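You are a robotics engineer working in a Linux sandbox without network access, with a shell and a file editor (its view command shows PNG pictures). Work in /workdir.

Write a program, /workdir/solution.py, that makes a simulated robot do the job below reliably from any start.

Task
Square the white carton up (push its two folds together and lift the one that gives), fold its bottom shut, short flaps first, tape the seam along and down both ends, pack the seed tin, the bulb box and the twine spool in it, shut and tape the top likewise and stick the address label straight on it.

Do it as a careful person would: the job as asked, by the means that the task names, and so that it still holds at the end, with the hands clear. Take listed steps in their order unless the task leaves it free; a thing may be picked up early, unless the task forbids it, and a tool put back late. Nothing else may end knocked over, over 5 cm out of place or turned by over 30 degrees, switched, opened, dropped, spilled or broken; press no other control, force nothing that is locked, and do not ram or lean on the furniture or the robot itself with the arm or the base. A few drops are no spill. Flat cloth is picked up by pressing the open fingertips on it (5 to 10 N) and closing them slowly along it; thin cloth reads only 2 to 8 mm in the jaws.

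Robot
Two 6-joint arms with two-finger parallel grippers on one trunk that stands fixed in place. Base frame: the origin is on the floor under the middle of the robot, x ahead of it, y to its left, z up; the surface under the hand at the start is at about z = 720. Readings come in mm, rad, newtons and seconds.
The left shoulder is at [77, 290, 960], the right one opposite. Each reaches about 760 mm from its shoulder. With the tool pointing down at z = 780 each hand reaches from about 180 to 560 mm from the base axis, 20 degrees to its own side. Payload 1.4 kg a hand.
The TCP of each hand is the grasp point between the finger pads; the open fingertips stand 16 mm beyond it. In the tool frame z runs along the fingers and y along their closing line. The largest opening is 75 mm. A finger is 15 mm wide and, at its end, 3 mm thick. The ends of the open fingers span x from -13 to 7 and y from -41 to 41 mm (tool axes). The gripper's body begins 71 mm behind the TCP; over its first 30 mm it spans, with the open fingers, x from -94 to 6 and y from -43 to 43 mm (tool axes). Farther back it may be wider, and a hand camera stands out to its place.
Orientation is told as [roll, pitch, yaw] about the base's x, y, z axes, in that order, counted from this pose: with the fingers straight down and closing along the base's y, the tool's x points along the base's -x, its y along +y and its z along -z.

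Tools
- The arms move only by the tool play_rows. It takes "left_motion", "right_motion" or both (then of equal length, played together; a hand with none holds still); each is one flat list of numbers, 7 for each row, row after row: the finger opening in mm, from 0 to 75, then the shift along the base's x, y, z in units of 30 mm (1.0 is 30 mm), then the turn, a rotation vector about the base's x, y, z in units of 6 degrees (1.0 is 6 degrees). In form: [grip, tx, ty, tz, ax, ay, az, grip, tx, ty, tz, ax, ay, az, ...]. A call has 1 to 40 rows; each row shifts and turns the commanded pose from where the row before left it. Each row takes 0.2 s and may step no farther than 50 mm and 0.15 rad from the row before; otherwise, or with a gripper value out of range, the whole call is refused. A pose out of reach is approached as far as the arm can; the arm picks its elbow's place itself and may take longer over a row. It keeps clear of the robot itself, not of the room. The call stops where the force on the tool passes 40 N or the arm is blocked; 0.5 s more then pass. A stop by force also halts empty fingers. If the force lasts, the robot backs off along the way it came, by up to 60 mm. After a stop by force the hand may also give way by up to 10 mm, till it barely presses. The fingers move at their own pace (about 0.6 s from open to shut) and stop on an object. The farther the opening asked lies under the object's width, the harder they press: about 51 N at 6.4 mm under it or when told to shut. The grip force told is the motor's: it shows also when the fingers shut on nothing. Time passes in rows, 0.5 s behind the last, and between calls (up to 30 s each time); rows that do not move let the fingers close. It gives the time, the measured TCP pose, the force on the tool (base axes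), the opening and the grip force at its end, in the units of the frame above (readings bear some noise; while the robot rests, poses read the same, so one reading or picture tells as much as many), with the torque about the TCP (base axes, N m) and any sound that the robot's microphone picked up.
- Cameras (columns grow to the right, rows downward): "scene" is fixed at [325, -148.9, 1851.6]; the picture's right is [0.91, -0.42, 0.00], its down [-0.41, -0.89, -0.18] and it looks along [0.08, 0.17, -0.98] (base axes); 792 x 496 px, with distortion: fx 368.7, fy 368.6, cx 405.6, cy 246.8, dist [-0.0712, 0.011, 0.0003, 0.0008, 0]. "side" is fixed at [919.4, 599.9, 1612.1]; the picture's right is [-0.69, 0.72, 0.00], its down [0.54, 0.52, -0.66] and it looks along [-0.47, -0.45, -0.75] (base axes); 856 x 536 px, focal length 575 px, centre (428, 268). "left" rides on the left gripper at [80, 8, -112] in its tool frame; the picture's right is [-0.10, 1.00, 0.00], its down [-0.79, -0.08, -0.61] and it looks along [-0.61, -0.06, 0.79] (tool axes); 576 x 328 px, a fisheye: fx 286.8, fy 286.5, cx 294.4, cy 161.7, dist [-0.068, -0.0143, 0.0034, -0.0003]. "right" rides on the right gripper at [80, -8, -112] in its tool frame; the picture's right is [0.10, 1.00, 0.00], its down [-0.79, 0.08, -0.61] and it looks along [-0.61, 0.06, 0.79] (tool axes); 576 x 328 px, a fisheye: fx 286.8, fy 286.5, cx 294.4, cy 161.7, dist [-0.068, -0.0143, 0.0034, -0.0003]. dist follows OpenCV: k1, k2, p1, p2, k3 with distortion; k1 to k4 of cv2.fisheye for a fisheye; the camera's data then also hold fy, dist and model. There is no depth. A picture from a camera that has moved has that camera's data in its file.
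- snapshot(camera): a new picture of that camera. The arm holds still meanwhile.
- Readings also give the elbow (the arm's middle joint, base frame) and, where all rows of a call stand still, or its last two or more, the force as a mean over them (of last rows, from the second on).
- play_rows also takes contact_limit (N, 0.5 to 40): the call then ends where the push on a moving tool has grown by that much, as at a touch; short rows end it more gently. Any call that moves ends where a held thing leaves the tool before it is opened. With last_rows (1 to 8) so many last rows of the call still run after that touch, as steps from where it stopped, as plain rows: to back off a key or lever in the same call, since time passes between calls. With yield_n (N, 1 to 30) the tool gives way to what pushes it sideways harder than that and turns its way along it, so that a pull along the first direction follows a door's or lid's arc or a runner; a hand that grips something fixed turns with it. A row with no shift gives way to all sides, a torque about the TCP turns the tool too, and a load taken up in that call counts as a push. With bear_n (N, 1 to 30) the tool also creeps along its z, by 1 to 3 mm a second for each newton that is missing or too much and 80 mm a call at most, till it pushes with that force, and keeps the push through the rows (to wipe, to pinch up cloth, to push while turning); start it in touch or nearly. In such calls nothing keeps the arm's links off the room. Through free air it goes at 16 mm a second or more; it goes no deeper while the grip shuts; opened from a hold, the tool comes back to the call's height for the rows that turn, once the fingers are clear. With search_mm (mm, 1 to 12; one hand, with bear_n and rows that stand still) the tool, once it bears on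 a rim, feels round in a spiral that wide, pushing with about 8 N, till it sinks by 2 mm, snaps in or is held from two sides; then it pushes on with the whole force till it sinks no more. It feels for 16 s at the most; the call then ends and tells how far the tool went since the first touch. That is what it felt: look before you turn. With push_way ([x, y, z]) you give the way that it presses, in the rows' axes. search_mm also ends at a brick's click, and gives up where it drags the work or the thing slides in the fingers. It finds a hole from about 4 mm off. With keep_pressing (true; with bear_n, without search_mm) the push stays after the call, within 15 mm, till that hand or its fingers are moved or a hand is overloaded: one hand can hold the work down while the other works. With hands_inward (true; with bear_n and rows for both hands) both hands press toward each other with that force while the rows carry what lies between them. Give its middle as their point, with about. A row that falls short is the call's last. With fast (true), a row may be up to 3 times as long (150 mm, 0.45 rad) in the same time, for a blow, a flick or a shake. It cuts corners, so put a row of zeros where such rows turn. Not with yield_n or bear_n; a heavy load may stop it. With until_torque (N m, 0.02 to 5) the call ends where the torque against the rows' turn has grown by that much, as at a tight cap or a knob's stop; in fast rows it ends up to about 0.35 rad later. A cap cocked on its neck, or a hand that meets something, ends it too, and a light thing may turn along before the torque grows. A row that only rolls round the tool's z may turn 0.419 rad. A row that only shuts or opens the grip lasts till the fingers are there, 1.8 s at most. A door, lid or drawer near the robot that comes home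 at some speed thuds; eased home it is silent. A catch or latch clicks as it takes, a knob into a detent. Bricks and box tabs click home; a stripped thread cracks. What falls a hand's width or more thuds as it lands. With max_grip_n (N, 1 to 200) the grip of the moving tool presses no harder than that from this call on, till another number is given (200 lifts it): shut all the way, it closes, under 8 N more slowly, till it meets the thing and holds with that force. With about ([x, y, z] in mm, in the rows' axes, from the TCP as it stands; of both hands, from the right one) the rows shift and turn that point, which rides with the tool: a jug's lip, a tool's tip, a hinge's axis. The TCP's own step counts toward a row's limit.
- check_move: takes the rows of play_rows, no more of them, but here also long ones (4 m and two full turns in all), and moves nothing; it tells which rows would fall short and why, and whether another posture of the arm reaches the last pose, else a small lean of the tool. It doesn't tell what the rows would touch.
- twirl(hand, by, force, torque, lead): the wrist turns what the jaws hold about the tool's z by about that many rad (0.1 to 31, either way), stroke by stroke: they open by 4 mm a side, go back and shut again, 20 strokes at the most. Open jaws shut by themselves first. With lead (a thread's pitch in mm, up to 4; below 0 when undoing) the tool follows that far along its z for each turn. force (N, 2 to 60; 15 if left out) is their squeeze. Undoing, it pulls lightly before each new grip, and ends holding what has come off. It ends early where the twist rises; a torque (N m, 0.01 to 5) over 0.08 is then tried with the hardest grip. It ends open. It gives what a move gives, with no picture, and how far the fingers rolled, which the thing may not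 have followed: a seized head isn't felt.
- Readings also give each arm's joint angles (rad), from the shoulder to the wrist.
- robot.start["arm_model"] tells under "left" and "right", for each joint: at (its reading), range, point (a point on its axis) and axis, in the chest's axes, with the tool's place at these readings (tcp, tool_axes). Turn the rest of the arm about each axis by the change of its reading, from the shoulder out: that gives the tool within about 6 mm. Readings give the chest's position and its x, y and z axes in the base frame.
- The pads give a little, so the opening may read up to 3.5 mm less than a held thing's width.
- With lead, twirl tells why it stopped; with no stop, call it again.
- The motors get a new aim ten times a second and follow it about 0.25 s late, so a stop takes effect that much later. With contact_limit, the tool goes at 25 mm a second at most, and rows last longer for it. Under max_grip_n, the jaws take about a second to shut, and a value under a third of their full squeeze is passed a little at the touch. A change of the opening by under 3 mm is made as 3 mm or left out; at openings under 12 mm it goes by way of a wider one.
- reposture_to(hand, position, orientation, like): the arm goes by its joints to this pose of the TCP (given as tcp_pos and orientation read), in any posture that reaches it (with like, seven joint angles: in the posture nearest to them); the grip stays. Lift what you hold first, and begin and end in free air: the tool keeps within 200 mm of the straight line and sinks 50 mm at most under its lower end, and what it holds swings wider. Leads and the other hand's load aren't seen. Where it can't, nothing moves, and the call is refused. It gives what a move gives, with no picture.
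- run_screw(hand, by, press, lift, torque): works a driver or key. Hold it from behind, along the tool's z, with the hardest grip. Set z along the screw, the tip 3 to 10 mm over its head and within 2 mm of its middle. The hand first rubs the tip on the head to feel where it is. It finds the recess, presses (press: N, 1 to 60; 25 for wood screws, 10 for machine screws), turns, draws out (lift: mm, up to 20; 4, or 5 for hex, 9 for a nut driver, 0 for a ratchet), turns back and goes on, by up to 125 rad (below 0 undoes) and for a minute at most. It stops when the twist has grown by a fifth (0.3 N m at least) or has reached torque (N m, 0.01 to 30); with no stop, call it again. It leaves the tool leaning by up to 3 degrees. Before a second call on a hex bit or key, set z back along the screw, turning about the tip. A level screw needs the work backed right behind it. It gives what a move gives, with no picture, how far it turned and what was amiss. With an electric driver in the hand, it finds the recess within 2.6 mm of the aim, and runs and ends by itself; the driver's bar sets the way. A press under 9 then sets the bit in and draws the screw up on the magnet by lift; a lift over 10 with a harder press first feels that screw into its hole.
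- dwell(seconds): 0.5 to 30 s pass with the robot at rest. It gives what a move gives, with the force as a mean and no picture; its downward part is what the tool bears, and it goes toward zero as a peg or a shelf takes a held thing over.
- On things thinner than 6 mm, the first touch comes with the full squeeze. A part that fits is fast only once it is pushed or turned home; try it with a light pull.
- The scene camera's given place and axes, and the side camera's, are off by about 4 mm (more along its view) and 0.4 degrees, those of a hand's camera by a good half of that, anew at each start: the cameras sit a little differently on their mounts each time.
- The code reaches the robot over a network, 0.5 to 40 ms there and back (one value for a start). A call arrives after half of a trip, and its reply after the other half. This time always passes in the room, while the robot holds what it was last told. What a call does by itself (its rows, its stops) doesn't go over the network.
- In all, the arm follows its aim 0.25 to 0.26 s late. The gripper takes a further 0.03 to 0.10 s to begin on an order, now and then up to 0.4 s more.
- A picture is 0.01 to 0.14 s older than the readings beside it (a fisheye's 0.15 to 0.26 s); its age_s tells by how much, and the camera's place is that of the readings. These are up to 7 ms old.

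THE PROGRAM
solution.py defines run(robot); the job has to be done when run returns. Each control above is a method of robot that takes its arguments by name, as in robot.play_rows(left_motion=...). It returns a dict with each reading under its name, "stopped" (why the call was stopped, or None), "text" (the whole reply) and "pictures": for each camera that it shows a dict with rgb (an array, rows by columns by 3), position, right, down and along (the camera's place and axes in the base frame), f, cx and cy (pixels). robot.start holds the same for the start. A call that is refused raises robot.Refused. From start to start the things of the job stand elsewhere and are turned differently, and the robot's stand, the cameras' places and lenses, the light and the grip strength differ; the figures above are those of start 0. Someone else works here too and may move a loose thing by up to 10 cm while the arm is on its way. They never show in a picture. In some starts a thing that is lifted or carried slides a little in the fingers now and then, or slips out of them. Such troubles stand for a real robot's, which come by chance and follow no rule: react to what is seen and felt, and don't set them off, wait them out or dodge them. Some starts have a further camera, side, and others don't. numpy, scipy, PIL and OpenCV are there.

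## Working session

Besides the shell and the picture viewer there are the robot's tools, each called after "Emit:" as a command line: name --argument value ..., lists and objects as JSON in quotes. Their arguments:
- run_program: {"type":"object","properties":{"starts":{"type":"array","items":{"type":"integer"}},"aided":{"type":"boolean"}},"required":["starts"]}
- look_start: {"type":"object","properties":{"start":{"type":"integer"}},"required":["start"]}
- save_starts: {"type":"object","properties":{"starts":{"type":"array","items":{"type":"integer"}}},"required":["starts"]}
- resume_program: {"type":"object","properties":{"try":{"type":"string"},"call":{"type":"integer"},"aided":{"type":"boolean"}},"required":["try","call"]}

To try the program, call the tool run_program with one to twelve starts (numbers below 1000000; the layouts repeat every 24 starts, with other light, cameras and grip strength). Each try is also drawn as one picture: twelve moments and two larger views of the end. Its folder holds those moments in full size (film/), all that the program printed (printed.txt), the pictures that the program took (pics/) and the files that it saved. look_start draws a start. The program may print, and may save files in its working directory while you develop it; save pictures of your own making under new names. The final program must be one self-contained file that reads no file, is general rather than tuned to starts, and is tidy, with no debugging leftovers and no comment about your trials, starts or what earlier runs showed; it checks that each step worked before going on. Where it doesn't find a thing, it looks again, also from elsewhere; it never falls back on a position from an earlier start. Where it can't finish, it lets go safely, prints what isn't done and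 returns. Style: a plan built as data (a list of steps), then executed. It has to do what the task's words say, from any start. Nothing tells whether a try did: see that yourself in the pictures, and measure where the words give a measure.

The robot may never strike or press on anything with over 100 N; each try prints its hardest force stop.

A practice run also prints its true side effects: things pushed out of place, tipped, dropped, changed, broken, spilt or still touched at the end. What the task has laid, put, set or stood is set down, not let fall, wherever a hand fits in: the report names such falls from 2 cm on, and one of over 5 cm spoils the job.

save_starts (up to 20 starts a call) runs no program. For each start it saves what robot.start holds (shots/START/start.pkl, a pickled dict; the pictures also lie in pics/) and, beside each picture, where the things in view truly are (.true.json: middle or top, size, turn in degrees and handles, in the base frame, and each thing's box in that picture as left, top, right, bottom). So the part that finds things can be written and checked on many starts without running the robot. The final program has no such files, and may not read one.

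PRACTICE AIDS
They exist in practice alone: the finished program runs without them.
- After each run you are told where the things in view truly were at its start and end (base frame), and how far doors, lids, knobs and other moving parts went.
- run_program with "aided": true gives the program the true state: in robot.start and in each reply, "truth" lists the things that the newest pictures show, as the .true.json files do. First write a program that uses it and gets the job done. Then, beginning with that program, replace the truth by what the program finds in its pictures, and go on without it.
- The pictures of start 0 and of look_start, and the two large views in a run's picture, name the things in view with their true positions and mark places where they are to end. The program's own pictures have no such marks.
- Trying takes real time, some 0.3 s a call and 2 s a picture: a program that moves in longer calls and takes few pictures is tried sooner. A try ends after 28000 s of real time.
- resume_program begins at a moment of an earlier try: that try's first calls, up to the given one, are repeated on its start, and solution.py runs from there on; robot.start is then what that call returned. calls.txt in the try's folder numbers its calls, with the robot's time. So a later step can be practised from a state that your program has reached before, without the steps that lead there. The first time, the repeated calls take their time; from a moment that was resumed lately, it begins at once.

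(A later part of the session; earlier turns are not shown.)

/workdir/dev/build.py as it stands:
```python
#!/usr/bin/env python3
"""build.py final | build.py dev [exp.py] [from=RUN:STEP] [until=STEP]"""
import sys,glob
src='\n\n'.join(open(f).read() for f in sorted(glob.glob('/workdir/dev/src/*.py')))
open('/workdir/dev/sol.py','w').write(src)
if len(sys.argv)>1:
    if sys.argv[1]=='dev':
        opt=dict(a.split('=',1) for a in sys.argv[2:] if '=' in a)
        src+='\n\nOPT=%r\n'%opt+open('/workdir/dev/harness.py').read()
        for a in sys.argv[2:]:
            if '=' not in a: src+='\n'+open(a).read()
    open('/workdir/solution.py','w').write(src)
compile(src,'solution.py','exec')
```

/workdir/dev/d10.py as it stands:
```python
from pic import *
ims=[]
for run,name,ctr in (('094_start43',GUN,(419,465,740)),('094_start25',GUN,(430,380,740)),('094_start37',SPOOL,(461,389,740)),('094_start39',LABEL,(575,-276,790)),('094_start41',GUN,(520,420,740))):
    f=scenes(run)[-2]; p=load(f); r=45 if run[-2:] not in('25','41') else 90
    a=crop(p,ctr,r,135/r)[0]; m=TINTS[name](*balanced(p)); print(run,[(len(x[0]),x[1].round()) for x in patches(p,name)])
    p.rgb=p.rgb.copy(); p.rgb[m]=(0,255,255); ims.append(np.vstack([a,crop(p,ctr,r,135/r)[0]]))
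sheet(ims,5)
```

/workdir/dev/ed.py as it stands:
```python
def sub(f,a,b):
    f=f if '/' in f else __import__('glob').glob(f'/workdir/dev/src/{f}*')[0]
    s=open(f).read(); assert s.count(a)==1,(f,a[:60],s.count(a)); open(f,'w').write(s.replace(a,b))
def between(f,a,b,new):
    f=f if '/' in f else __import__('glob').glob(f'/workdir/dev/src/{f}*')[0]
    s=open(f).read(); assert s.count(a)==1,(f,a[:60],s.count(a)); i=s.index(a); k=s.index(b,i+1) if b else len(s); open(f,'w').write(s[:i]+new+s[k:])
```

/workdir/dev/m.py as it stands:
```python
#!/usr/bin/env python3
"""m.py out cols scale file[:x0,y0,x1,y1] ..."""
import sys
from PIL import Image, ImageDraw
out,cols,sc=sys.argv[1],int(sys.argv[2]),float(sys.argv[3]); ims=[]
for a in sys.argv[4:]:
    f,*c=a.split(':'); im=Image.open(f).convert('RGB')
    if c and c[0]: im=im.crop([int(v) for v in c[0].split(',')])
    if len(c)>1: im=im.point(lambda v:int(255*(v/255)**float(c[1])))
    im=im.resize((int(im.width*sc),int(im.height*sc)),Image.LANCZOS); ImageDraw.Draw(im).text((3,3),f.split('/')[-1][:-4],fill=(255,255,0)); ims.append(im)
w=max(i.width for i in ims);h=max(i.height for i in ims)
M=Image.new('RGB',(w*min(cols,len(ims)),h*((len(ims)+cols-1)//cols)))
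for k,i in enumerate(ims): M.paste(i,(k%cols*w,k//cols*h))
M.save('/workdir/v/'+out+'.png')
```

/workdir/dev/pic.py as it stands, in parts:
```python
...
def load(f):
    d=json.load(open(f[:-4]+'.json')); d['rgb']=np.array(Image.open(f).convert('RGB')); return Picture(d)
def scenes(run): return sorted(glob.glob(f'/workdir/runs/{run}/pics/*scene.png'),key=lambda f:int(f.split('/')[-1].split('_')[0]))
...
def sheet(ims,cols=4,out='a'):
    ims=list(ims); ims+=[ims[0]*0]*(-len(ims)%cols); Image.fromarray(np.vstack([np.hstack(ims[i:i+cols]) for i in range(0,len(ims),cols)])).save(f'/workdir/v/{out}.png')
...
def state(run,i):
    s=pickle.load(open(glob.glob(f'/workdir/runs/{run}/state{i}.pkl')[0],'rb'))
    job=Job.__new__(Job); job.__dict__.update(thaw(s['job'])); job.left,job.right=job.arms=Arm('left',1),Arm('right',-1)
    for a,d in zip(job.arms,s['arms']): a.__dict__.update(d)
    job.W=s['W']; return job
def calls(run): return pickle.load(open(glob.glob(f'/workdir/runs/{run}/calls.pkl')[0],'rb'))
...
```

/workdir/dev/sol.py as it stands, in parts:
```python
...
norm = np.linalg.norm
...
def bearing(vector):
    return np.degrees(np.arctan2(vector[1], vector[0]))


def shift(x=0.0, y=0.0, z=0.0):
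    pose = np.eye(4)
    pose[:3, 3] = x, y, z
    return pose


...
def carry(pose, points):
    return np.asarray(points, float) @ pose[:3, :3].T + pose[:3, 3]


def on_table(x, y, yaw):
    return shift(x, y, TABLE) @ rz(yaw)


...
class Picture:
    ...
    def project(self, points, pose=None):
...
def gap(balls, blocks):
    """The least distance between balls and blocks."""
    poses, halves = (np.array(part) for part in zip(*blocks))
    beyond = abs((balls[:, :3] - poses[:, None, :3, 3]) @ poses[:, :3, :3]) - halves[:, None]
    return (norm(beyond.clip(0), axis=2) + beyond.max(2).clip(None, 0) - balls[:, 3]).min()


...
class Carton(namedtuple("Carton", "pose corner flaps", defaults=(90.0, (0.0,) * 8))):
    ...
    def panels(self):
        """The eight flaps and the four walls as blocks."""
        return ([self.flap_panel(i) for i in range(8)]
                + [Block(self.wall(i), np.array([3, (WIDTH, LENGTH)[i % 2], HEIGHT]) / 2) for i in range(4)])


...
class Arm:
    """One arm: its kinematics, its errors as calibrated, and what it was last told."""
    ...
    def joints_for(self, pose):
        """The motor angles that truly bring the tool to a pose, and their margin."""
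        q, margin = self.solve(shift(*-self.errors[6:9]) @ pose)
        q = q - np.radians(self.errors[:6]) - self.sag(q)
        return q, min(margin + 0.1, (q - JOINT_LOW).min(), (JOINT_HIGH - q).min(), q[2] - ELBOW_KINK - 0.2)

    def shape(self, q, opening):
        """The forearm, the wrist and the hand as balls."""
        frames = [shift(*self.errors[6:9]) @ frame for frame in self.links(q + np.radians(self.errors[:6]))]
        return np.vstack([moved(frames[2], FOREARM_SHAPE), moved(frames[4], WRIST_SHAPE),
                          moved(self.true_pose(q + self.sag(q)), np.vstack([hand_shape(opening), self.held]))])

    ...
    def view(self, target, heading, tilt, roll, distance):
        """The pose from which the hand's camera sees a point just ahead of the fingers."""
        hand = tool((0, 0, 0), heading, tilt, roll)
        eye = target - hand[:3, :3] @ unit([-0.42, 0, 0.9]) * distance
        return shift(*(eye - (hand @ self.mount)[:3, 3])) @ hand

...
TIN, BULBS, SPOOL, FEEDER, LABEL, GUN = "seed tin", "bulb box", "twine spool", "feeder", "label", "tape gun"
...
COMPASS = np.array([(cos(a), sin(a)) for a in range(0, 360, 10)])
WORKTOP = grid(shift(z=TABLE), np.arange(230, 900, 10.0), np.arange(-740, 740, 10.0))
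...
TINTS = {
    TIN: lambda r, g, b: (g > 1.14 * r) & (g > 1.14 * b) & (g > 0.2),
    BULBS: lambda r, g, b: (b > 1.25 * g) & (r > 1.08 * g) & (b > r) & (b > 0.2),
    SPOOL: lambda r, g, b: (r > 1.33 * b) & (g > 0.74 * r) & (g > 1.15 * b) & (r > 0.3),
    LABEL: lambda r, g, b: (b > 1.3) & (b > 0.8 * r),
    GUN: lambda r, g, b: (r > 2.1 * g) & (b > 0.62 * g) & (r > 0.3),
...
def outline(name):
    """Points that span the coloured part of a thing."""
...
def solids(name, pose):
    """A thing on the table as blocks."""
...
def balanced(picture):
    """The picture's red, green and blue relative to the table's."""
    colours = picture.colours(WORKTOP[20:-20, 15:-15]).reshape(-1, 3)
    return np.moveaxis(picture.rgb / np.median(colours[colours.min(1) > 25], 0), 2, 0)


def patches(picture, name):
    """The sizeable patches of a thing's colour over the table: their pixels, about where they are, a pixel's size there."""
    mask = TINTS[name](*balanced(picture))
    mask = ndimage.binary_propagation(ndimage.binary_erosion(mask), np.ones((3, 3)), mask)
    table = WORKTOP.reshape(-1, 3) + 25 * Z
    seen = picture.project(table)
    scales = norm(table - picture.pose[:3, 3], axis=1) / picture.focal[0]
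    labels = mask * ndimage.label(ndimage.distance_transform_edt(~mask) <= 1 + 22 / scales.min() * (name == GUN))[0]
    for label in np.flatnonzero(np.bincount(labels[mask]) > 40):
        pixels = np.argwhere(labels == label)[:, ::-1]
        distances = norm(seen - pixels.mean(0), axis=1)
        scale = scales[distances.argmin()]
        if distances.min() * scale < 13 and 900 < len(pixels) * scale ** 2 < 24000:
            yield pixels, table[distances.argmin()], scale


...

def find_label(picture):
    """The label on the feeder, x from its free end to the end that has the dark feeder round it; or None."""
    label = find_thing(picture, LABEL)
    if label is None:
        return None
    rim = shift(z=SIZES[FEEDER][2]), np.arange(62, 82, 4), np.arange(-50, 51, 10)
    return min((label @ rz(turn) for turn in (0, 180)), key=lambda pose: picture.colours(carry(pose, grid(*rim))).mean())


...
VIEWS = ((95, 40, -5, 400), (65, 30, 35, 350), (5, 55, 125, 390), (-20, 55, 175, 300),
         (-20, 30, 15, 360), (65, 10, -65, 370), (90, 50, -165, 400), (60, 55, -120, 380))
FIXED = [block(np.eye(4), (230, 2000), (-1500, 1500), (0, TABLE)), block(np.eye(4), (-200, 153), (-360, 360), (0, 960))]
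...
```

View /workdir/v/a.png

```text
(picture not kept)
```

```bash
cd /workdir; cat > dev/d13.py <<'E'
import sys,glob,re
for d in sorted(glob.glob('/workdir/runs/'+sys.argv[1])):
    out=[];h=''
    for l in open(d+'/trace.txt'):
        if l.startswith('    '):
            h+=''.join('r'*l.count('rip')+'S'*l.count('snap')+'T'*l.count('thud')); continue
        p=l.split()
        if len(p)>3 and p[2] in('first_strip','whole_strip','run_out','land_roller','set_down') :
            if p[2]=='first_strip' and p[3]=='7': out.append('\n   ')
            if h: out.append(p[2][0]+p[3]+':'+h)
        h=''
    print(d.split('/')[-1],*out)
E
python3 dev/d13.py '09[14]*'; grep -m3 heard runs/094_start24/trace.txt; python3 - <<'E'
import pickle
c=pickle.load(open('/workdir/runs/094_start24/calls.pkl','rb'))
print([ (k, r[k]) for n,name,kk,r in c if n==290 for k in r if k!='truth'])
E
```

```text
091_start10 
    l1:r r3:rr r7:r r8:S w10:rr l1:r w15:r r3:rrrr r6:r r7:r r8:S 
    l1:r r3:rr r6:r r7:rrS r8:S w10:rr l1:r w15:rr r3:rrrr r6:r r7:r r8:rSS
091_start11 
    l1:r r3:rr r6:r r7:r r8:S w10:r l1:r w15:r r3:rrrr r6:r r7:r r8:S 
    l1:r r3:rrr r6:r r7:rrS r8:rS w10:rrS l1:r w15:rr r3:rrrr r6:r r7:rrS r8:S
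091_start2 
    f14:r r3:rrr r6:r r7:r r8:S w10:r l1:r w15:r r3:rrrr r6:r r8:S 
    l1:r r3:rrr r6:r r7:rrS r8:rS w10:rrS l1:r w15:r r3:rrr r6:r r7:rrS r8:S
091_start20 
    l1:r r3:rrr r5:r r6:r r7:r r8:S w10:r w11:r l1:r w15:r r3:rrrr r6:r r8:S 
    l1:r r3:rrr r4:r r6:r r7:rrS r8:rS w10:rrS w11:r l1:r w15:r r3:rrr r6:r r7:r r8:rSS
091_start21 
    l1:r r3:rrr r6:r r7:r r8:S w10:rr l1:r w15:r r3:rrrr r6:r r7:r r8:S
091_start5 
    l1:r r3:rr r7:rS r8:S w10:rr l1:r w15:r r3:rrrr r6:r r8:S w10:rr l1:r w15:r r3:rrrr r6:r r7:r r8:S 
    l1:r r3:rr r6:r r7:rrS r8:S w10:rrrS l1:r w15:r r3:rrrr r6:r r7:rrS r8:rS
091_start7 
    l1:r r3:rrr r5:r r6:r r7:r r8:S w10:r l1:r w15:r r3:rrrr r6:r r8:S 
    l1:r r3:rrr r6:r r7:rrS r8:S w10:rrS l1:r w15:r r3:rrrr r6:r r7:rrS r8:S
091_start8 
    l1:r r3:rrrr r6:r r7:r r8:S w10:rr l1:r w15:r r3:rrrr r6:r r8:S w10:rr l1:r w15:r r3:rrrr r6:r r7:r r8:S 
    l1:r r3:rr r6:r r7:r r8:rSS w10:rrS w11:r l1:r w15:rr r3:rrrr r6:r r7:r r8:rSS
094_start24 
    l1:r r3:rrr r6:r r7:r r8:S w10:r w11:r l1:r w15:r r3:rrrr r6:r r8:S 
    l1:r r3:rrr r6:r r7:rrS r8:S w10:rrS l1:r w15:rr r3:rrrr r6:r r7:rrS r8:S
094_start25 
    l1:r r3:rr r6:r r7:r r8:S w10:rr l1:r w15:rr r3:rrrr r6:r r8:S 
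    l1:r r3:rrr r6:r r7:r r8:r r9:S w10:rrS w11:r l1:r w15:r r3:rrrr r6:S r7:r r8:r r9:rS
094_start27 
    l1:r r3:rrr r6:r r7:r r8:S w10:rr l1:r w15:r r3:rrrr r6:r r7:r r8:S 
    l1:r r3:rr r6:r r7:rrS r8:rS w10:rrrS l1:r w15:r r3:rrrr r6:r r7:rrS r8:S
094_start33 
    l1:r r3:rrr r7:r r8:S w10:r l1:r w15:r r3:rrrr r6:r r7:r r8:S 
    l1:r r3:rr r6:r r7:rrS r8:S w10:rrS l1:r w15:rr r3:rrrr r6:r r7:rrS r8:S
094_start37 
    l1:r r3:rr r7:r r8:S w10:r l1:r w15:r r3:rrrr r6:r r7:r r8:S
094_start38 
    f14:r l1:r r3:rr r6:r r7:r r8:S w10:r l1:r w15:r r3:rrrr r6:r r8:S 
    l1:r r3:rr r6:r r7:rrS r8:S w10:rrS l1:r w15:rr r3:rrrr r6:r r7:rrS r8:S
094_start39
094_start40 
    l1:r r3:rrr r6:r r7:r r8:S w10:r w11:r l1:r w15:rr r3:rrrr r6:r r8:S 
    l1:r r3:rrr r6:r r7:r r8:rSS w10:rrS l1:r w15:r r3:rrrr r6:r r7:r r8:rSS
094_start41 
    l1:r r3:rr r7:r r8:S w10:rr l1:r w15:r r3:rrrr r6:r r8:S 
   
094_start42 
    l1:r r3:rrr r6:r r7:r r8:S w10:r w11:r l1:r w15:r r3:rrrr r6:r r7:r r8:S 
    l1:r r3:rr r6:r r7:rrS r8:S w10:rr l1:r w15:rr r3:rrrr r6:r r7:rrS r8:S
094_start43
094_start47 
    l1:r r3:rrr r6:r r7:r r8:S w10:r l1:r w15:r r3:rrrr r5:r r7:r r8:S 
    f14:r r3:rrr r5:r r6:r r7:rrS r8:S w10:rrS l1:r w15:r r3:rrr r5:r r6:r r7:rrS r8:S
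     ['heard: rip']
     ['heard: rip, rip, rip']
     ['heard: rip']
[('stopped', None), ('time_s', 700.4), ('left_tcp_pos', [601.1, 135.6, 1047.0]), ('left_orientation', [-1.613, -1.051, 0.822]), ('left_ft_force', [4.6, 3.6, -2.1]), ('left_ft_torque', [0.51, -0.42, -0.04]), ('left_width', 21.7), ('left_grip_force', 50.8), ('left_joint angles', [0.07, 0.475, 0.0, 1.808, -0.74, 0.857, 0.538]), ('left_elbow', [200.1, 289.9, 1195.2]), ('right_tcp_pos', [431.2, -52.3, 914.8]), ('right_orientation', [-0.113, -0.993, 0.927]), ('right_ft_force', [-0.6, 0.2, 15.1]), ('right_ft_torque', [0.14, -0.01, 0.02]), ('right_width', 35.7), ('right_grip_force', 0.1), ('right_joint angles', [0.527, 0.152, 0.0, 2.236, -0.229, 1.349, -0.22]), ('right_elbow', [112.2, -270.0, 1221.0]), ("left joints allow a turn about the tool's z of", [2.618, -1.396]), ('chest position', [0.1, 0.1, 960.0]), ('chest axes', [[1.0, 0.0, 0.0001], [0.0, 1.0, -0.0001], [-0.0001, 0.0001, 1.0]]), ('heard', 'snap')]
```

```bash
cd /workdir; dev/lg 094_start25 22 23 | cut -c1-200 | head -24; dev/tr 094_start25 532 564 | cut -c1-150; cd dev; python3 - <<'E'
from pic import *
j=state('094_start25',23)
print(j.board, j.folding[:2,3], bearing(j.folding[:,0]))
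T={}
for n,name,k,r in calls('094_start25')[:20]:
    for t in r.get('truth',[]): T[t['name']]=t
for n,t in T.items():
    if 'carton' not in n: print(t)
E
```

```text
[481] == 22
[482] [493 17] 46.3 c 91 [83 -4 75 30] [61] | 
[519] == 23
532 first_strip 9 r [441 -50 824] lag[3 4 1] a0 w33
534 first_strip 13 l [513 26 874] lag[-3 -1 5] a1 w22
535 first_strip 14 l [510 26 839] lag[1 -1 2] a0 w22
 ['heard: rip']
536 land_roller 1 l [512 28 832] lag[-2 -2 -1] a2 w22
 ['heard: rip, rip, rip']
537 run_out 3 l [565 83 829] lag[4 3 3] a1 w22
538 run_out 4 l [585 100 832] lag[-1 1 2] a1 w22
539 run_out 5 l [585 101 816] lag[-1 1 1] a1 w22
 ['heard: rip']
540 run_out 6 l [554 80 831] lag[26 17 -15] a6 w22
 ['heard: rip']
541 run_out 7 l [548 72 828] lag[32 25 -62] a12 w22
 ['heard: rip']
542 run_out 8 l [546 49 831] lag[34 47 -62] a11 w22
 ['heard: snap']
543 run_out 9 l [612 124 901] lag[-3 1 0] a1 w22
544 first_strip 17 r [448 -45 870] lag[-3 -2 0] a1 w33
545 whole_strip 6 r [503 -66 862] lag[1 -4 -3] a1 w0
546 touch 2 r [504 -71 824] lag[1 2 0] a2 w0
548 whole_strip 9 l [396 -84 889] lag[3 2 1] a1 w22
 ['heard: rip, snap, rip']
549 whole_strip 10 l [412 -64 808] lag[1 -5 6] a2 w22
 ['heard: rip']
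550 whole_strip 11 l [412 -63 815] lag[0 -5 7] a2 w22
551 whole_strip 12 l [411 -69 837] lag[-1 -2 1] a1 w22
552 whole_strip 13 l [437 -47 839] lag[-3 -1 0] a1 w22
 ['heard: rip']
553 land_roller 1 l [437 -49 837] lag[-3 1 -4] a1 w22
 ['heard: rip']
554 whole_strip 15 l [456 -22 836] lag[7 2 1] a1 w22
 ['heard: rip, rip, rip, rip']
555 run_out 3 l [565 83 831] lag[4 1 5] a1 w22
556 run_out 4 l [586 100 837] lag[-1 0 2] a1 w22
557 run_out 5 l [588 101 821] lag[-3 -1 -1] a1 w22
 ['heard: snap']
558 run_out 6 l [550 76 832] lag[30 19 -12] a6 w22
 ['heard: rip']
559 run_out 7 l [545 68 829] lag[35 27 -59] a13 w22
 ['heard: rip']
560 run_out 8 l [542 48 835] lag[38 47 -63] a12 w22
 ['heard: rip, snap']
561 run_out 9 l [612 126 908] lag[-4 -3 -3] a1 w22
562 whole_strip 17 r [507 -76 871] lag[-3 6 3] a2 w0
 ['heard: thud']
[Block(pose=array([[  0.9,   0. ,   0.4, 848.4],
       [ -0. ,   1. ,  -0. ,   8.6],
       [ -0.4,   0. ,   0.9, 824.2],
       [  0. ,   0. ,   0. ,   1. ]]), half=array([ 75., 222., 150.]))] [485.  20.] 44.0
{'name': 'seed tin', 'centre': [368.0, -335.0, 734.0], 'size': [95.0, 56.0, 28.0], 'yaw': -170.0, 'tilt': 0, 'foot_top_z': [720.0, 748.0]}
{'name': 'bulb box', 'centre': [335.0, -456.0, 740.0], 'size': [105.0, 55.0, 40.0], 'yaw': -159.0, 'tilt': 0, 'foot_top_z': [720.0, 760.0]}
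{'name': 'twine spool', 'centre': [312.0, 447.0, 740.0], 'size': [52.0, 52.0, 40.0], 'yaw': -155.0, 'tilt': 0, 'foot_top_z': [720.0, 760.0]}
{'name': 'address label', 'centre': [505.0, -320.0, 795.0], 'size': [76.0, 114.0, 0.0], 'yaw': -90.0, 'tilt': 0, 'foot_top_z': [794.0, 796.0]}
{'name': 'label feeder', 'centre': [531.0, -320.0, 757.0], 'size': [120.0, 118.0, 75.0], 'yaw': -90.0, 'tilt': 0, 'foot_top_z': [720.0, 795.0]}
{'name': 'red tape gun', 'centre': [464.0, 304.0, 749.0], 'size': [307.0, 125.0, 58.0], 'yaw': 10.0, 'tilt': 0, 'foot_top_z': [720.0, 778.0], 'handles': [[375.0, 271.0, 749.0]]}
```

```bash
cd /workdir; cat > dev/d14.py <<'E'
import sys,glob,re,numpy as np
for d in sorted(glob.glob('/workdir/runs/'+sys.argv[1])):
    out=[];row={}
    for l in open(d+'/trace.txt'):
        p=l.split()
        if len(p)>3 and p[2] in('run_out','land_roller','whole_strip') and p[4]=='l':
            v=[np.array(x.replace('.',' ').split(),float) for x in re.findall(r'\[(.*?)\]',l)]
            row[p[2][0]+p[3]]=v
            if p[2]=='run_out' and p[3]=='8':
                z=row['r3'][0][2]; a=lambda k:row[k][1][:2].sum()*.707
                out.append(f"[{row['l1'][0][2]-z:+.0f} {row['r3'][1][2]:+.0f}|{row['r5'][0][2]-z:.0f} {row['r6'][0][2]-z:.0f} a{a('r3'):.0f},{a('r6'):.0f}]")
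    print(d.split('/')[-1][:3],d.split('start')[-1],*out)
E
python3 dev/d14.py '09[14]*'
```

```text
091 10 [+1 +2|-16 -14 a4,6] [+0 +0|-16 -17 a2,-1] [+0 -0|-14 -16 a3,1] [-1 -0|-15 -14 a3,1]
091 11 [+1 +1|-19 -15 a6,9] [+1 +2|-19 -21 a4,4] [+0 +1|-21 -20 a8,3] [+3 +3|-18 -18 a6,3]
091 2 [+2 +2|-22 -20 a7,5] [+1 +1|-20 -22 a6,4] [+3 +3|-19 -19 a11,-2] [+3 +3|-17 -17 a6,-6]
091 20 [+3 +3|-14 -17 a6,4] [+2 +2|-14 -22 a5,2] [+1 +1|-19 -23 a11,-1] [+4 +3|-11 -11 a11,-3]
091 21 [+1 +1|-17 -13 a9,8] [+0 +0|-18 -18 a8,4]
091 5 [+1 +1|-17 -18 a5,10] [+1 +2|-18 -20 a4,3] [+1 +1|-17 -18 a6,4] [+1 +1|-15 -18 a8,4] [+2 +2|-16 -19 a6,4]
091 7 [+1 +2|-21 -18 a8,7] [+3 +2|-19 -15 a6,33] [+2 +2|-19 -18 a7,-3] [+3 +2|-20 -20 a6,-1]
091 8 [+1 +1|-16 -15 a8,11] [+1 +2|-15 -15 a1,6] [+1 +1|-14 -17 a4,5] [+2 +2|-12 -15 a6,2] [+2 +2|-14 -18 a4,-1]
094 24 [+2 +1|-18 -17 a7,7] [+3 +3|-17 -17 a5,4] [+3 +2|-19 -19 a8,-1] [+5 +5|-13 -17 a4,1]
094 25 [+1 +1|-18 -17 a5,8] [+1 +2|-17 -19 a6,0] [+3 +3|-13 2 a5,30] [+6 +5|-10 1 a4,35]
094 27 [+0 -0|-20 -17 a3,6] [+1 +1|-17 -19 a6,0] [+1 +1|-20 -21 a5,-1] [+0 +0|-15 -19 a4,0]
094 33 [+1 +0|-20 -17 a6,9] [+1 +1|-18 -19 a4,3] [+3 +2|-16 -15 a6,4] [+2 +2|-19 -19 a4,1]
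094 37 [+1 +1|-20 -18 a3,7] [+2 +1|-19 -22 a4,1]
094 38 [+1 +1|-18 -15 a6,9] [+3 +3|-20 -19 a4,3] [+2 +2|-16 -17 a5,1] [+2 +2|-16 -16 a4,-1]
094 39
094 40 [+2 +2|-17 -13 a4,10] [+5 +5|-15 -14 a4,3] [+2 +2|-17 -17 a6,4] [+4 +4|-16 -14 a4,5]
094 41 [+0 +0|-20 -19 a6,9] [+0 +0|-19 -22 a6,6] [+1 +1|-17 -21 a4,4] [-7 +18|15 14 a9,28]
094 42 [+1 +1|-16 -17 a4,6] [+2 +2|-18 -21 a2,2] [+2 +1|-16 -20 a5,1] [+2 +2|-13 -16 a2,2]
094 43
094 47 [+1 +1|-20 -17 a8,7] [+2 +2|-19 -21 a6,4] [+2 +2|-16 -20 a9,-4] [+4 +4|-13 -16 a5,-7] [+4 +3|-16 -20 a7,-6]
```

```bash
cd /workdir/dev; OMP_NUM_THREADS=1 python3 d10.py; ./tr 091_start7 276 286 | cut -c1-120; ./lg 091_start7 13 14 | cut -c1-200
```

```text
094_start43 [(1244, array([430., 470., 745.]))]
094_start25 [(351, array([520., 550., 745.]))]
094_start37 [(722, array([490., 390., 745.]))]
094_start39 [(897, array([610.,  80., 745.])), (444, array([530., 120., 745.])), (750, array([420., 110., 745.]))]
094_start41 [(841, array([790., 390., 745.]))]
276 land_roller 1 l [461 -54 903] lag[2 -2 1] a1 w22
 ['heard: rip']
277 whole_strip 15 l [482 -27 902] lag[6 3 0] a1 w22
 ['heard: rip, rip, rip, rip']
278 run_out 3 l [574 89 900] lag[6 2 2] a1 w22
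279 run_out 4 l [594 109 898] lag[1 0 7] a1 w22
280 run_out 5 l [594 109 881] lag[1 -1 6] a1 w22
 ['heard: rip']
281 run_out 6 l [561 86 885] lag[29 18 2] a6 w22
282 run_out 7 l [558 83 840] lag[33 21 -4] a7 w22
 ['heard: snap']
283 run_out 8 l [550 79 832] lag[41 25 6] a8 w22
284 run_out 9 l [621 137 975] lag[-5 -1 -5] a2 w22
285 whole_strip 17 r [541 -76 947] lag[-9 6 1] a2 w0
286 set_down 2 l [524 513 796] lag[1 -2 2] a1 w22
[242] == 13
[243] see [555 482] -60 | red tape gun [553 483 749] y-60.0
[252] [519 11] 51.3 c 90 [83 49 80 49] [58] | [519 12 891] y-128.0
[256] [520 10] 51.3 c 90 [90 90 90 90] [36] | [520 11 891] y-128.0
[259] rise 6.0
[269] touch 0.8
[276] rise 5.3
[291] [473 -24] 51.7 c 89 [90 90 90 90] [30] | [472 -23 891] y-128.0
[291] taped 1.0
[295] taped 1.0
[295] taped 1.0
[297] == 14
```

View /workdir/v/a.png

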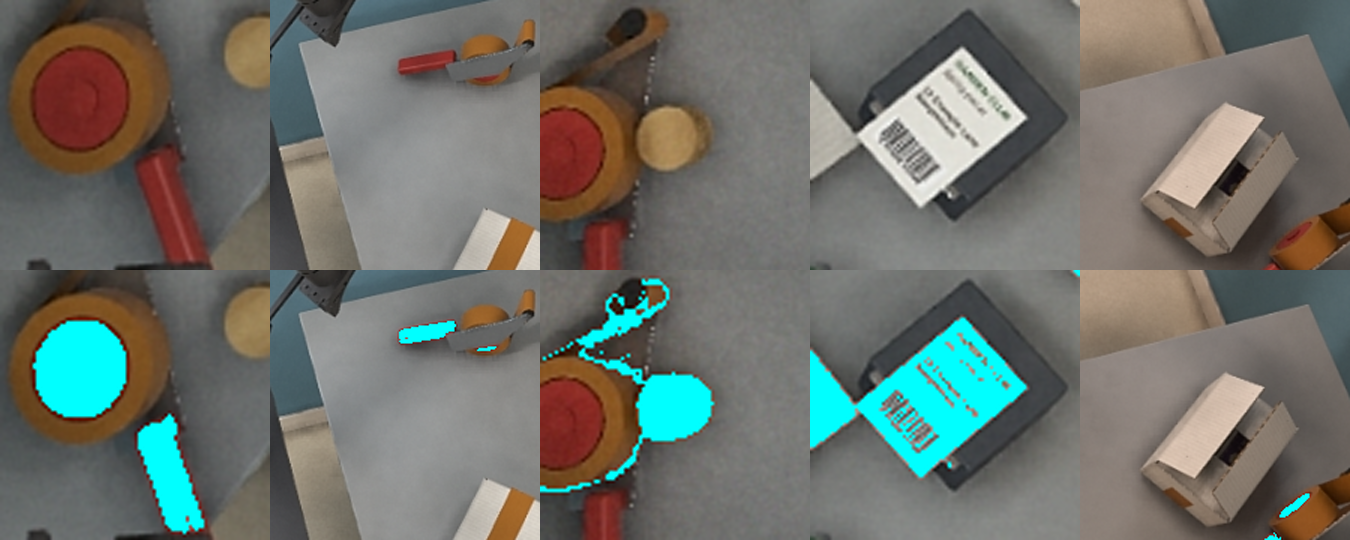

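```bash
cd /workdir/dev; python3 - <<'E'
from ed import *
between('35','def patches(picture, name):','def find_label',
'''def patches(picture, name, neck):
    """The sizeable patches of a thing's colour over the table, parted where they are narrower than a neck.

    Each comes as its pixels, about where it is, and a pixel's size there.
    """
    table = WORKTOP.reshape(-1, 3) + 25 * Z
    seen = picture.project(table)
    scales = norm(table - picture.pose[:3, 3], axis=1) / picture.focal[0]
    mask = TINTS[name](*balanced(picture))
    mask = ndimage.binary_propagation(ndimage.binary_erosion(mask), np.ones((3, 3)), mask)
    depth = ndimage.distance_transform_edt(ndimage.binary_fill_holes(mask) if name == LABEL else mask, scales.min())
    reach, nearest = ndimage.distance_transform_edt(depth <= neck / 2, scales.min(), return_indices=True)
    labels = ndimage.label(reach <= (25 + neck / 2 if name == GUN else scales.min()))[0][tuple(nearest)]
    labels *= mask & (reach <= 0.8 * neck)
    for label in np.flatnonzero(np.bincount(labels[labels > 0]) > 40):
        pixels = np.argwhere(labels == label)[:, ::-1]
        distances = norm(seen - pixels.mean(0), axis=1)
        scale = scales[distances.argmin()]
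        if distances.min() * scale < 13 and 900 < len(pixels) * scale ** 2 < 24000:
            yield pixels, table[distances.argmin()], scale


def fit_thing(picture, name, pixels, place, scale):
    """How badly a thing's outline matches the hull of a patch at best, and its pose then."""
    points, hull = outline(name), (pixels @ COMPASS.T).max(0)

    def pose(x):
        return on_table(*x[:3]) @ shift(*-points.mean(0)[:2])

    def misfit(x):
        return np.r_[((picture.project(carry(pose(x), points)) @ COMPASS.T).max(0) - hull) * scale + x[3], x[3]]
    fit = min((least_squares(misfit, [*place[:2], yaw, 0], loss="soft_l1", f_scale=2, max_nfev=25)
               for yaw in range(0, 360 if name == GUN else 180, 60)), key=lambda fit: norm(fit.fun))
    return np.sqrt(np.mean(fit.fun ** 2)), pose(fit.x)


def find_thing(picture, name):
    """A thing's pose from its coloured patch, or None."""
    for neck in (0, 14, 28):
        fits = [fit_thing(picture, name, *patch) for patch in patches(picture, name, neck)]
        error, pose = min(fits, key=lambda fit: fit[0], default=(np.inf, None))
        if error < (2.0 if name == LABEL else 3.5):
            return pose
    return None


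''')
E
python3 build.py; cat > d15.py <<'E'
from pic import *
for run,name in (('094_start43',GUN),('094_start25',GUN),('094_start37',SPOOL),('094_start39',LABEL)):
    for f in scenes(run)[-6:-1]:
        p=load(f); print(run,[[(round(e,1),q[:2,3].round()) for e,q in (fit_thing(p,name,*x) for x in patches(p,name,neck)) if e<9] for neck in (0,14,28)])
sheet([load(f).rgb for f in scenes('094_start43')[-5:-1]],2)
E
OMP_NUM_THREADS=1 python3 d15.py
```

```text
094_start43 [[(np.float64(3.6), array([540., 357.]))], [(np.float64(3.6), array([540., 357.]))], [(np.float64(3.6), array([540., 357.]))]]
094_start43 [[(np.float64(3.6), array([540., 357.]))], [(np.float64(3.6), array([540., 357.]))], [(np.float64(3.6), array([540., 357.]))]]
094_start43 [[(np.float64(3.7), array([540., 357.]))], [(np.float64(3.7), array([540., 357.]))], [(np.float64(3.7), array([540., 357.]))]]
094_start43 [[], [], []]
094_start43 [[], [], []]
094_start25 [[], [], []]
094_start25 [[], [], []]
094_start25 [[], [], []]
094_start25 [[], [], []]
094_start25 [[], [], []]
094_start37 [[], [(np.float64(1.8), array([467., 392.]))], [(np.float64(2.9), array([468., 394.]))]]
094_start37 [[], [(np.float64(2.2), array([467., 393.]))], [(np.float64(3.0), array([469., 393.]))]]
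094_start37 [[], [(np.float64(1.7), array([467., 391.]))], [(np.float64(3.0), array([468., 393.]))]]
094_start37 [[], [(np.float64(1.8), array([467., 392.]))], [(np.float64(2.8), array([469., 394.]))]]
094_start37 [[], [(np.float64(2.2), array([467., 392.]))], [(np.float64(3.3), array([469., 393.]))]]
094_start39 [[(np.float64(4.2), array([579.,  47.])), (np.float64(7.6), array([510.,  91.]))], [(np.float64(5.5), array([582.,  51.])), (np.float64(8.8), array([515., 101.])), (np.float64(0.6), array([ 578., -267.])), (np.float64(6.7), array([ 428., -152.])), (np.float64(7.7), array([ 343., -127.]))], [(np.float64(5.2), array([582.,  49.])), (np.float64(8.2), array([514., 107.])), (np.float64(0.7), array([ 579., -267.])), (np.float64(6.3), array([ 429., -152.])), (np.float64(7.3), array([ 343., -127.]))]]
094_start39 [[(np.float64(4.2), array([580.,  46.])), (np.float64(7.8), array([513.,  99.])), (np.float64(8.2), array([421., 142.]))], [(np.float64(4.3), array([579.,  47.])), (np.float64(8.1), array([515., 106.])), (np.float64(0.6), array([ 578., -267.])), (np.float64(6.1), array([ 426., -153.])), (np.float64(6.9), array([ 341., -129.]))], [(np.float64(4.2), array([580.,  46.])), (np.float64(7.9), array([516., 104.])), (np.float64(0.7), array([ 579., -267.])), (np.float64(6.2), array([ 427., -153.])), (np.float64(7.0), array([ 342., -128.]))]]
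094_start39 [[(np.float64(4.1), array([579.,  47.])), (np.float64(5.9), array([509.,  88.])), (np.float64(6.3), array([417., 104.]))], [(np.float64(4.3), array([579.,  47.])), (np.float64(7.1), array([512., 101.])), (np.float64(7.1), array([419., 134.])), (np.float64(0.6), array([ 578., -267.]))], [(np.float64(4.1), array([579.,  47.])), (np.float64(7.0), array([513., 101.])), (np.float64(8.8), array([421., 144.])), (np.float64(0.7), array([ 579., -267.]))]]
094_start39 [[(np.float64(5.9), array([582.,  49.])), (np.float64(8.5), array([514., 106.])), (np.float64(5.4), array([417.,  97.]))], [(np.float64(7.6), array([587.,  62.])), (np.float64(8.2), array([533., 105.])), (np.float64(8.3), array([574., -56.])), (np.float64(8.4), array([419., 147.])), (np.float64(5.7), array([399.,  75.])), (np.float64(0.6), array([ 578., -267.]))], [(np.float64(6.8), array([587.,  66.])), (np.float64(8.6), array([ 523., -151.])), (np.float64(0.7), array([ 579., -267.]))]]
094_start39 [[(np.float64(6.1), array([583.,  49.])), (np.float64(8.9), array([515., 106.])), (np.float64(5.7), array([416.,  96.]))], [(np.float64(5.9), array([589.,  69.])), (np.float64(6.4), array([519., 123.])), (np.float64(8.7), array([406.,  99.])), (np.float64(0.6), array([ 578., -267.]))], [(np.float64(6.8), array([589.,  69.])), (np.float64(0.7), array([ 579., -267.]))]]
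```

View /workdir/v/a.png

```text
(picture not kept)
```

```bash
cd /workdir/dev; python3 - <<'E'
from pic import *
for run,ns in (('094_start25',range(561,570)),('094_start47',range(614,620)),('091_start5',range(243,248)),('094_start37',range(72,77)),('094_start42',range(78,83))):
    for n,name,k,r in calls(run):
        if n in ns and name=='play_rows':
            for t in r.get('truth',[]):
                if 'gun' in t['name']: print(run[-2:],n,len(k.get('left_motion',[]))//7,r['time_s'],r['left_width'],t['centre'],t['yaw'],t['tilt'],t['foot_top_z'],t['handles'],r.get('heard'))
a=Arm('left',1)
for heading, tilt, roll, distance in VIEWS:
    p=a.view(np.array([480,0,730.]),-heading,tilt,-roll,distance); s=a.shape(a.joints_for(p)[0],75); print((s[:,2]-s[:,3]).min()-720)
E
```

```text
25 561 17 1452.8 21.8 [633.0, 149.0, 1053.0] -133.0 91 [890.0, 1216.0] [[679.0, 197.0, 1121.0]] rip, snap
25 562 0 1454.3 21.8 [633.0, 149.0, 1053.0] -133.0 91 [890.0, 1216.0] [[679.0, 197.0, 1121.0]] None
25 563 31 1461.1 0.0 [601.0, 507.0, 769.0] -21.0 90 [656.0, 883.0] [[514.0, 540.0, 752.0]] thud
25 568 4 1464.3 0.0 [601.0, 507.0, 769.0] -21.0 90 [656.0, 883.0] [[514.0, 540.0, 752.0]] None
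25 569 7 1466.4 0.0 [601.0, 507.0, 769.0] -21.0 90 [656.0, 883.0] [[514.0, 540.0, 752.0]] None
47 614 0 1538.0 21.8 [633.0, 170.0, 1047.0] -130.0 92 [883.0, 1211.0] [[676.0, 219.0, 1116.0]] None
47 615 31 1544.9 21.8 [604.0, 461.0, 812.0] -46.0 1 [781.0, 843.0] [[527.0, 516.0, 813.0]] None
47 616 5 1547.0 0.0 [612.0, 463.0, 749.0] -51.0 0 [720.0, 778.0] [[539.0, 524.0, 749.0]] None
t5 243 7 589.3 60.3 [521.0, 475.0, 749.0] -44.0 0 [720.0, 778.0] [[442.0, 527.0, 749.0]] None
t5 244 7 591.7 21.8 [521.0, 474.0, 749.0] -43.0 0 [720.0, 778.0] [[441.0, 525.0, 749.0]] None
t5 245 10 593.6 0.0 [510.0, 468.0, 749.0] -44.0 0 [720.0, 778.0] [[431.0, 521.0, 749.0]] None
37 72 7 107.0 21.7 [442.0, 209.0, 749.0] 9.0 0 [720.0, 778.0] [[353.0, 177.0, 749.0]] None
37 73 6 108.7 21.7 [446.0, 209.0, 814.0] 9.0 1 [782.0, 845.0] [[356.0, 177.0, 813.0]] None
37 74 14 112.7 0.0 [482.0, 386.0, 749.0] -39.0 0 [720.0, 778.0] [[399.0, 432.0, 749.0]] None
42 78 7 114.0 22.0 [565.0, 283.0, 749.0] 5.0 0 [720.0, 778.0] [[473.0, 258.0, 749.0]] None
42 79 10 116.6 22.0 [568.0, 283.0, 814.0] 5.0 1 [782.0, 845.0] [[476.0, 258.0, 812.0]] None
42 80 12 119.5 0.0 [564.0, 350.0, 749.0] -10.0 0 [720.0, 778.0] [[469.0, 349.0, 749.0]] None
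128.06762162265215
130.70951883356554
142.06914656826916
98.6058325766079
138.7233890548606
203.269306768903
204.98110531763598
142.40201120838765
```

Emit:
save_starts --starts '[100,101,102,103,104,105,106,107,108,109,110,111,112,113,114,115,116,117,118,119]'

```text
shots/100: start.pkl, pics/000_scene.true.json, pics/000_right.true.json, pics/000_left.true.json, pics/000_side.true.json
shots/101: start.pkl, pics/000_scene.true.json, pics/000_right.true.json, pics/000_left.true.json, pics/000_side.true.json
shots/102: start.pkl, pics/000_scene.true.json, pics/000_right.true.json, pics/000_left.true.json, pics/000_side.true.json
shots/103: start.pkl, pics/000_scene.true.json, pics/000_right.true.json, pics/000_left.true.json, pics/000_side.true.json
shots/104: start.pkl, pics/000_scene.true.json, pics/000_right.true.json, pics/000_left.true.json, pics/000_side.true.json
shots/105: start.pkl, pics/000_scene.true.json, pics/000_right.true.json, pics/000_left.true.json, pics/000_side.true.json
shots/106: start.pkl, pics/000_scene.true.json, pics/000_right.true.json, pics/000_left.true.json, pics/000_side.true.json
shots/107: start.pkl, pics/000_scene.true.json, pics/000_right.true.json, pics/000_left.true.json, pics/000_side.true.json
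shots/108: start.pkl, pics/000_scene.true.json, pics/000_right.true.json, pics/000_left.true.json, pics/000_side.true.json
shots/109: start.pkl, pics/000_scene.true.json, pics/000_right.true.json, pics/000_left.true.json, pics/000_side.true.json
shots/110: start.pkl, pics/000_scene.true.json, pics/000_right.true.json, pics/000_left.true.json, pics/000_side.true.json
shots/111: start.pkl, pics/000_scene.true.json, pics/000_right.true.json, pics/000_left.true.json, pics/000_side.true.json
shots/112: start.pkl, pics/000_scene.true.json, pics/000_right.true.json, pics/000_left.true.json, pics/000_side.true.json
shots/113: start.pkl, pics/000_scene.true.json, pics/000_right.true.json, pics/000_left.true.json, pics/000_side.true.json
shots/114: start.pkl, pics/000_scene.true.json, pics/000_right.true.json, pics/000_left.true.json, pics/000_side.true.json
shots/115: start.pkl, pics/000_scene.true.json, pics/000_right.true.json, pics/000_left.true.json, pics/000_side.true.json
shots/116: start.pkl, pics/000_scene.true.json, pics/000_right.true.json, pics/000_left.true.json, pics/000_side.true.json
shots/117: start.pkl, pics/000_scene.true.json, pics/000_right.true.json, pics/000_left.true.json, pics/000_side.true.json
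shots/118: start.pkl, pics/000_scene.true.json, pics/000_right.true.json, pics/000_left.true.json, pics/000_side.true.json
shots/119: start.pkl, pics/000_scene.true.json, pics/000_right.true.json, pics/000_left.true.json, pics/000_side.true.json
```

```bash
cd /workdir/dev; ./lg 094_start38 25 | cut -c1-200; ./tr 094_start38 642 668 | cut -c1-120; python3 - <<'E'
from pic import *
j=state('094_start38',25); a=j.right
print({k:(v[:2,3].round(),round(bearing(v[:,0]))) for k,v in j.things.items()}, j.carton.pose[:2,3], j.board)
for n,name,k,r in calls('094_start38'):
    if 643<=n<=665 and name=='play_rows' and 'right_motion' in k:
        q=np.delete(r['right_joint angles'],2); s=a.shape(q,r['right_width']); print(n,q.round(2).tolist(),[round(gap(s,b)) for b in (j.board,j.carton.panels(),FIXED[:1],solids(FEEDER,j.things[FEEDER]))], r['right_ft_force'])
E
ls ../runs/094_start38/v; python3 m.py a 2 1 ../runs/094_start38/v/*
```

```text
[631] == 25
[632] [492 11] 45.6 c 94 [90 90 90 90] [25] | [492 12 728] y-133.0
[633] see [593 -246] -14 | address label [590 -246 795] y-105.0
[645] TEXT ['the right wrist leant on something, up to 11 N']
[646] TEXT ['the right wrist leant on something, up to 11 N']
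[647] TEXT ['the right wrist leant on something, up to 11 N']
[649] print -1 address label [590 -246 795] y-105.0 [515 19 728] y-131.0
[649] TROUBLE the label stayed on the feeder ['stick_label:1855']
[656] [515 18] 47.2 c 95 [90 90 90 90] [23] | 
[657] see [593 -246] -14 | address label [590 -246 795] y-105.0
[668] print None address label [542 -9 898] y-45.0 t34
[683] [515 17] 47.3 c 95 [90 90 90 90] [26] | 
[683] print -1 address label [536 -4 825] y-43.0
[684] == end 26
642 stick_label 19 r [524 -225 832] lag[-9 -2 -37] a5 w24
644 stick_label 19 r [524 -225 833] lag[-9 -2 -38] a6 w24
 ['the right wrist leant on something, up to 11 N']
645 stick_label 20 r [558 -227 823] lag[-10 -8 -28] a4 w24
 ['the right wrist leant on something, up to 11 N']
646 stick_label 21 r [560 -228 823] lag[-12 -7 -28] a4 w0
 ['the right wrist leant on something, up to 11 N']
647 stick_label 22 r [550 -234 901] lag[-2 -2 4] a2 w0
648 stick_label 24 r [490 -42 919] lag[0 5 6] a1 w0
652 recover 8 r [490 -42 917] lag[0 0 2] a1 w0
653 recover 9 r [440 -46 948] lag[-2 1 1] a0 w0
654 recover 13 r [218 -533 991] lag[1 2 -1] a1 w0
659 stick_label 17 r [505 -226 842] lag[0 1 3] a1 w24
660 stick_label 18 r [511 -226 789] lag[3 -1 5] a1 w24
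662 stick_label 19 r [515 -226 794] lag[0 -1 1] a0 w24
664 stick_label 20 r [549 -235 797] lag[0 -1 -3] a1 w24
665 stick_label 21 r [552 -234 799] lag[-3 -2 -5] a1 w0
666 stick_label 22 r [550 -236 907] lag[-1 1 -2] a1 w0
667 stick_label 24 r [518 -35 923] lag[-3 5 2] a1 w0
{'label': (array([ 593., -246.]), -14), 'feeder': (array([ 619., -253.]), -14), 'tape gun': (array([725., 366.]), 7)} [492.4  11.8] [Block(pose=array([[  0.9,   0.1,   0.4, 893.2],
       [ -0.1,   1. ,  -0. ,  92.3],
       [ -0.4,   0. ,   0.9, 824.2],
       [  0. ,   0. ,   0. ,   1. ]]), half=array([ 75., 222., 150.]))]
644 [0.58, 1.04, 1.43, 0.48, 2.94, -0.3] [212, -9, 64, 48] [-2.0, -0.1, 19.5]
645 [0.53, 1.09, 1.34, 0.31, 2.88, -0.49] [179, -7, 60, 15] [-7.9, -2.6, 10.7]
646 [0.53, 1.09, 1.33, 0.31, 2.88, -0.49] [177, -6, 53, 23] [-5.9, -3.1, 10.4]
647 [0.52, 0.89, 1.35, 0.57, 2.83, -0.5] [222, 46, 133, 95] [1.2, -0.5, -3.8]
648 [0.9, 0.52, 2.19, -0.81, 2.36, -1.49] [316, 46, 150, 202] [4.0, 3.5, -3.1]
652 [0.89, 0.52, 2.2, -0.82, 2.36, -1.5] [314, 44, 148, 198] [-0.8, -0.8, 2.2]
653 [1.0, 0.33, 2.31, -0.69, 2.46, -1.43] [374, 81, 179, 242] [3.0, 3.1, -3.1]
654 [-1.0, -0.26, 1.95, 0.94, 1.58, -0.01] [687, 491, 270, 444] [1.5, -0.6, -3.0]
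659 [0.53, 0.58, 2.45, -1.05, 2.26, -1.23] [283, 26, 101, 72] [0.8, 0.5, 3.2]
660 [0.51, 0.82, 2.38, -1.21, 2.25, -1.25] [261, 11, 48, 46] [-2.7, -0.4, 3.3]
662 [0.51, 0.81, 2.38, -1.22, 2.25, -1.25] [260, 9, 52, 45] [-0.2, -0.1, -3.0]
664 [0.44, 0.84, 2.27, -1.18, 2.19, -1.29] [235, 5, 54, 17] [-3.8, -0.1, 3.2]
665 [0.44, 0.84, 2.26, -1.18, 2.19, -1.31] [234, 4, 48, 11] [-5.0, 1.0, 3.9]
000_trouble_scene.png
000_trouble_side.png
```

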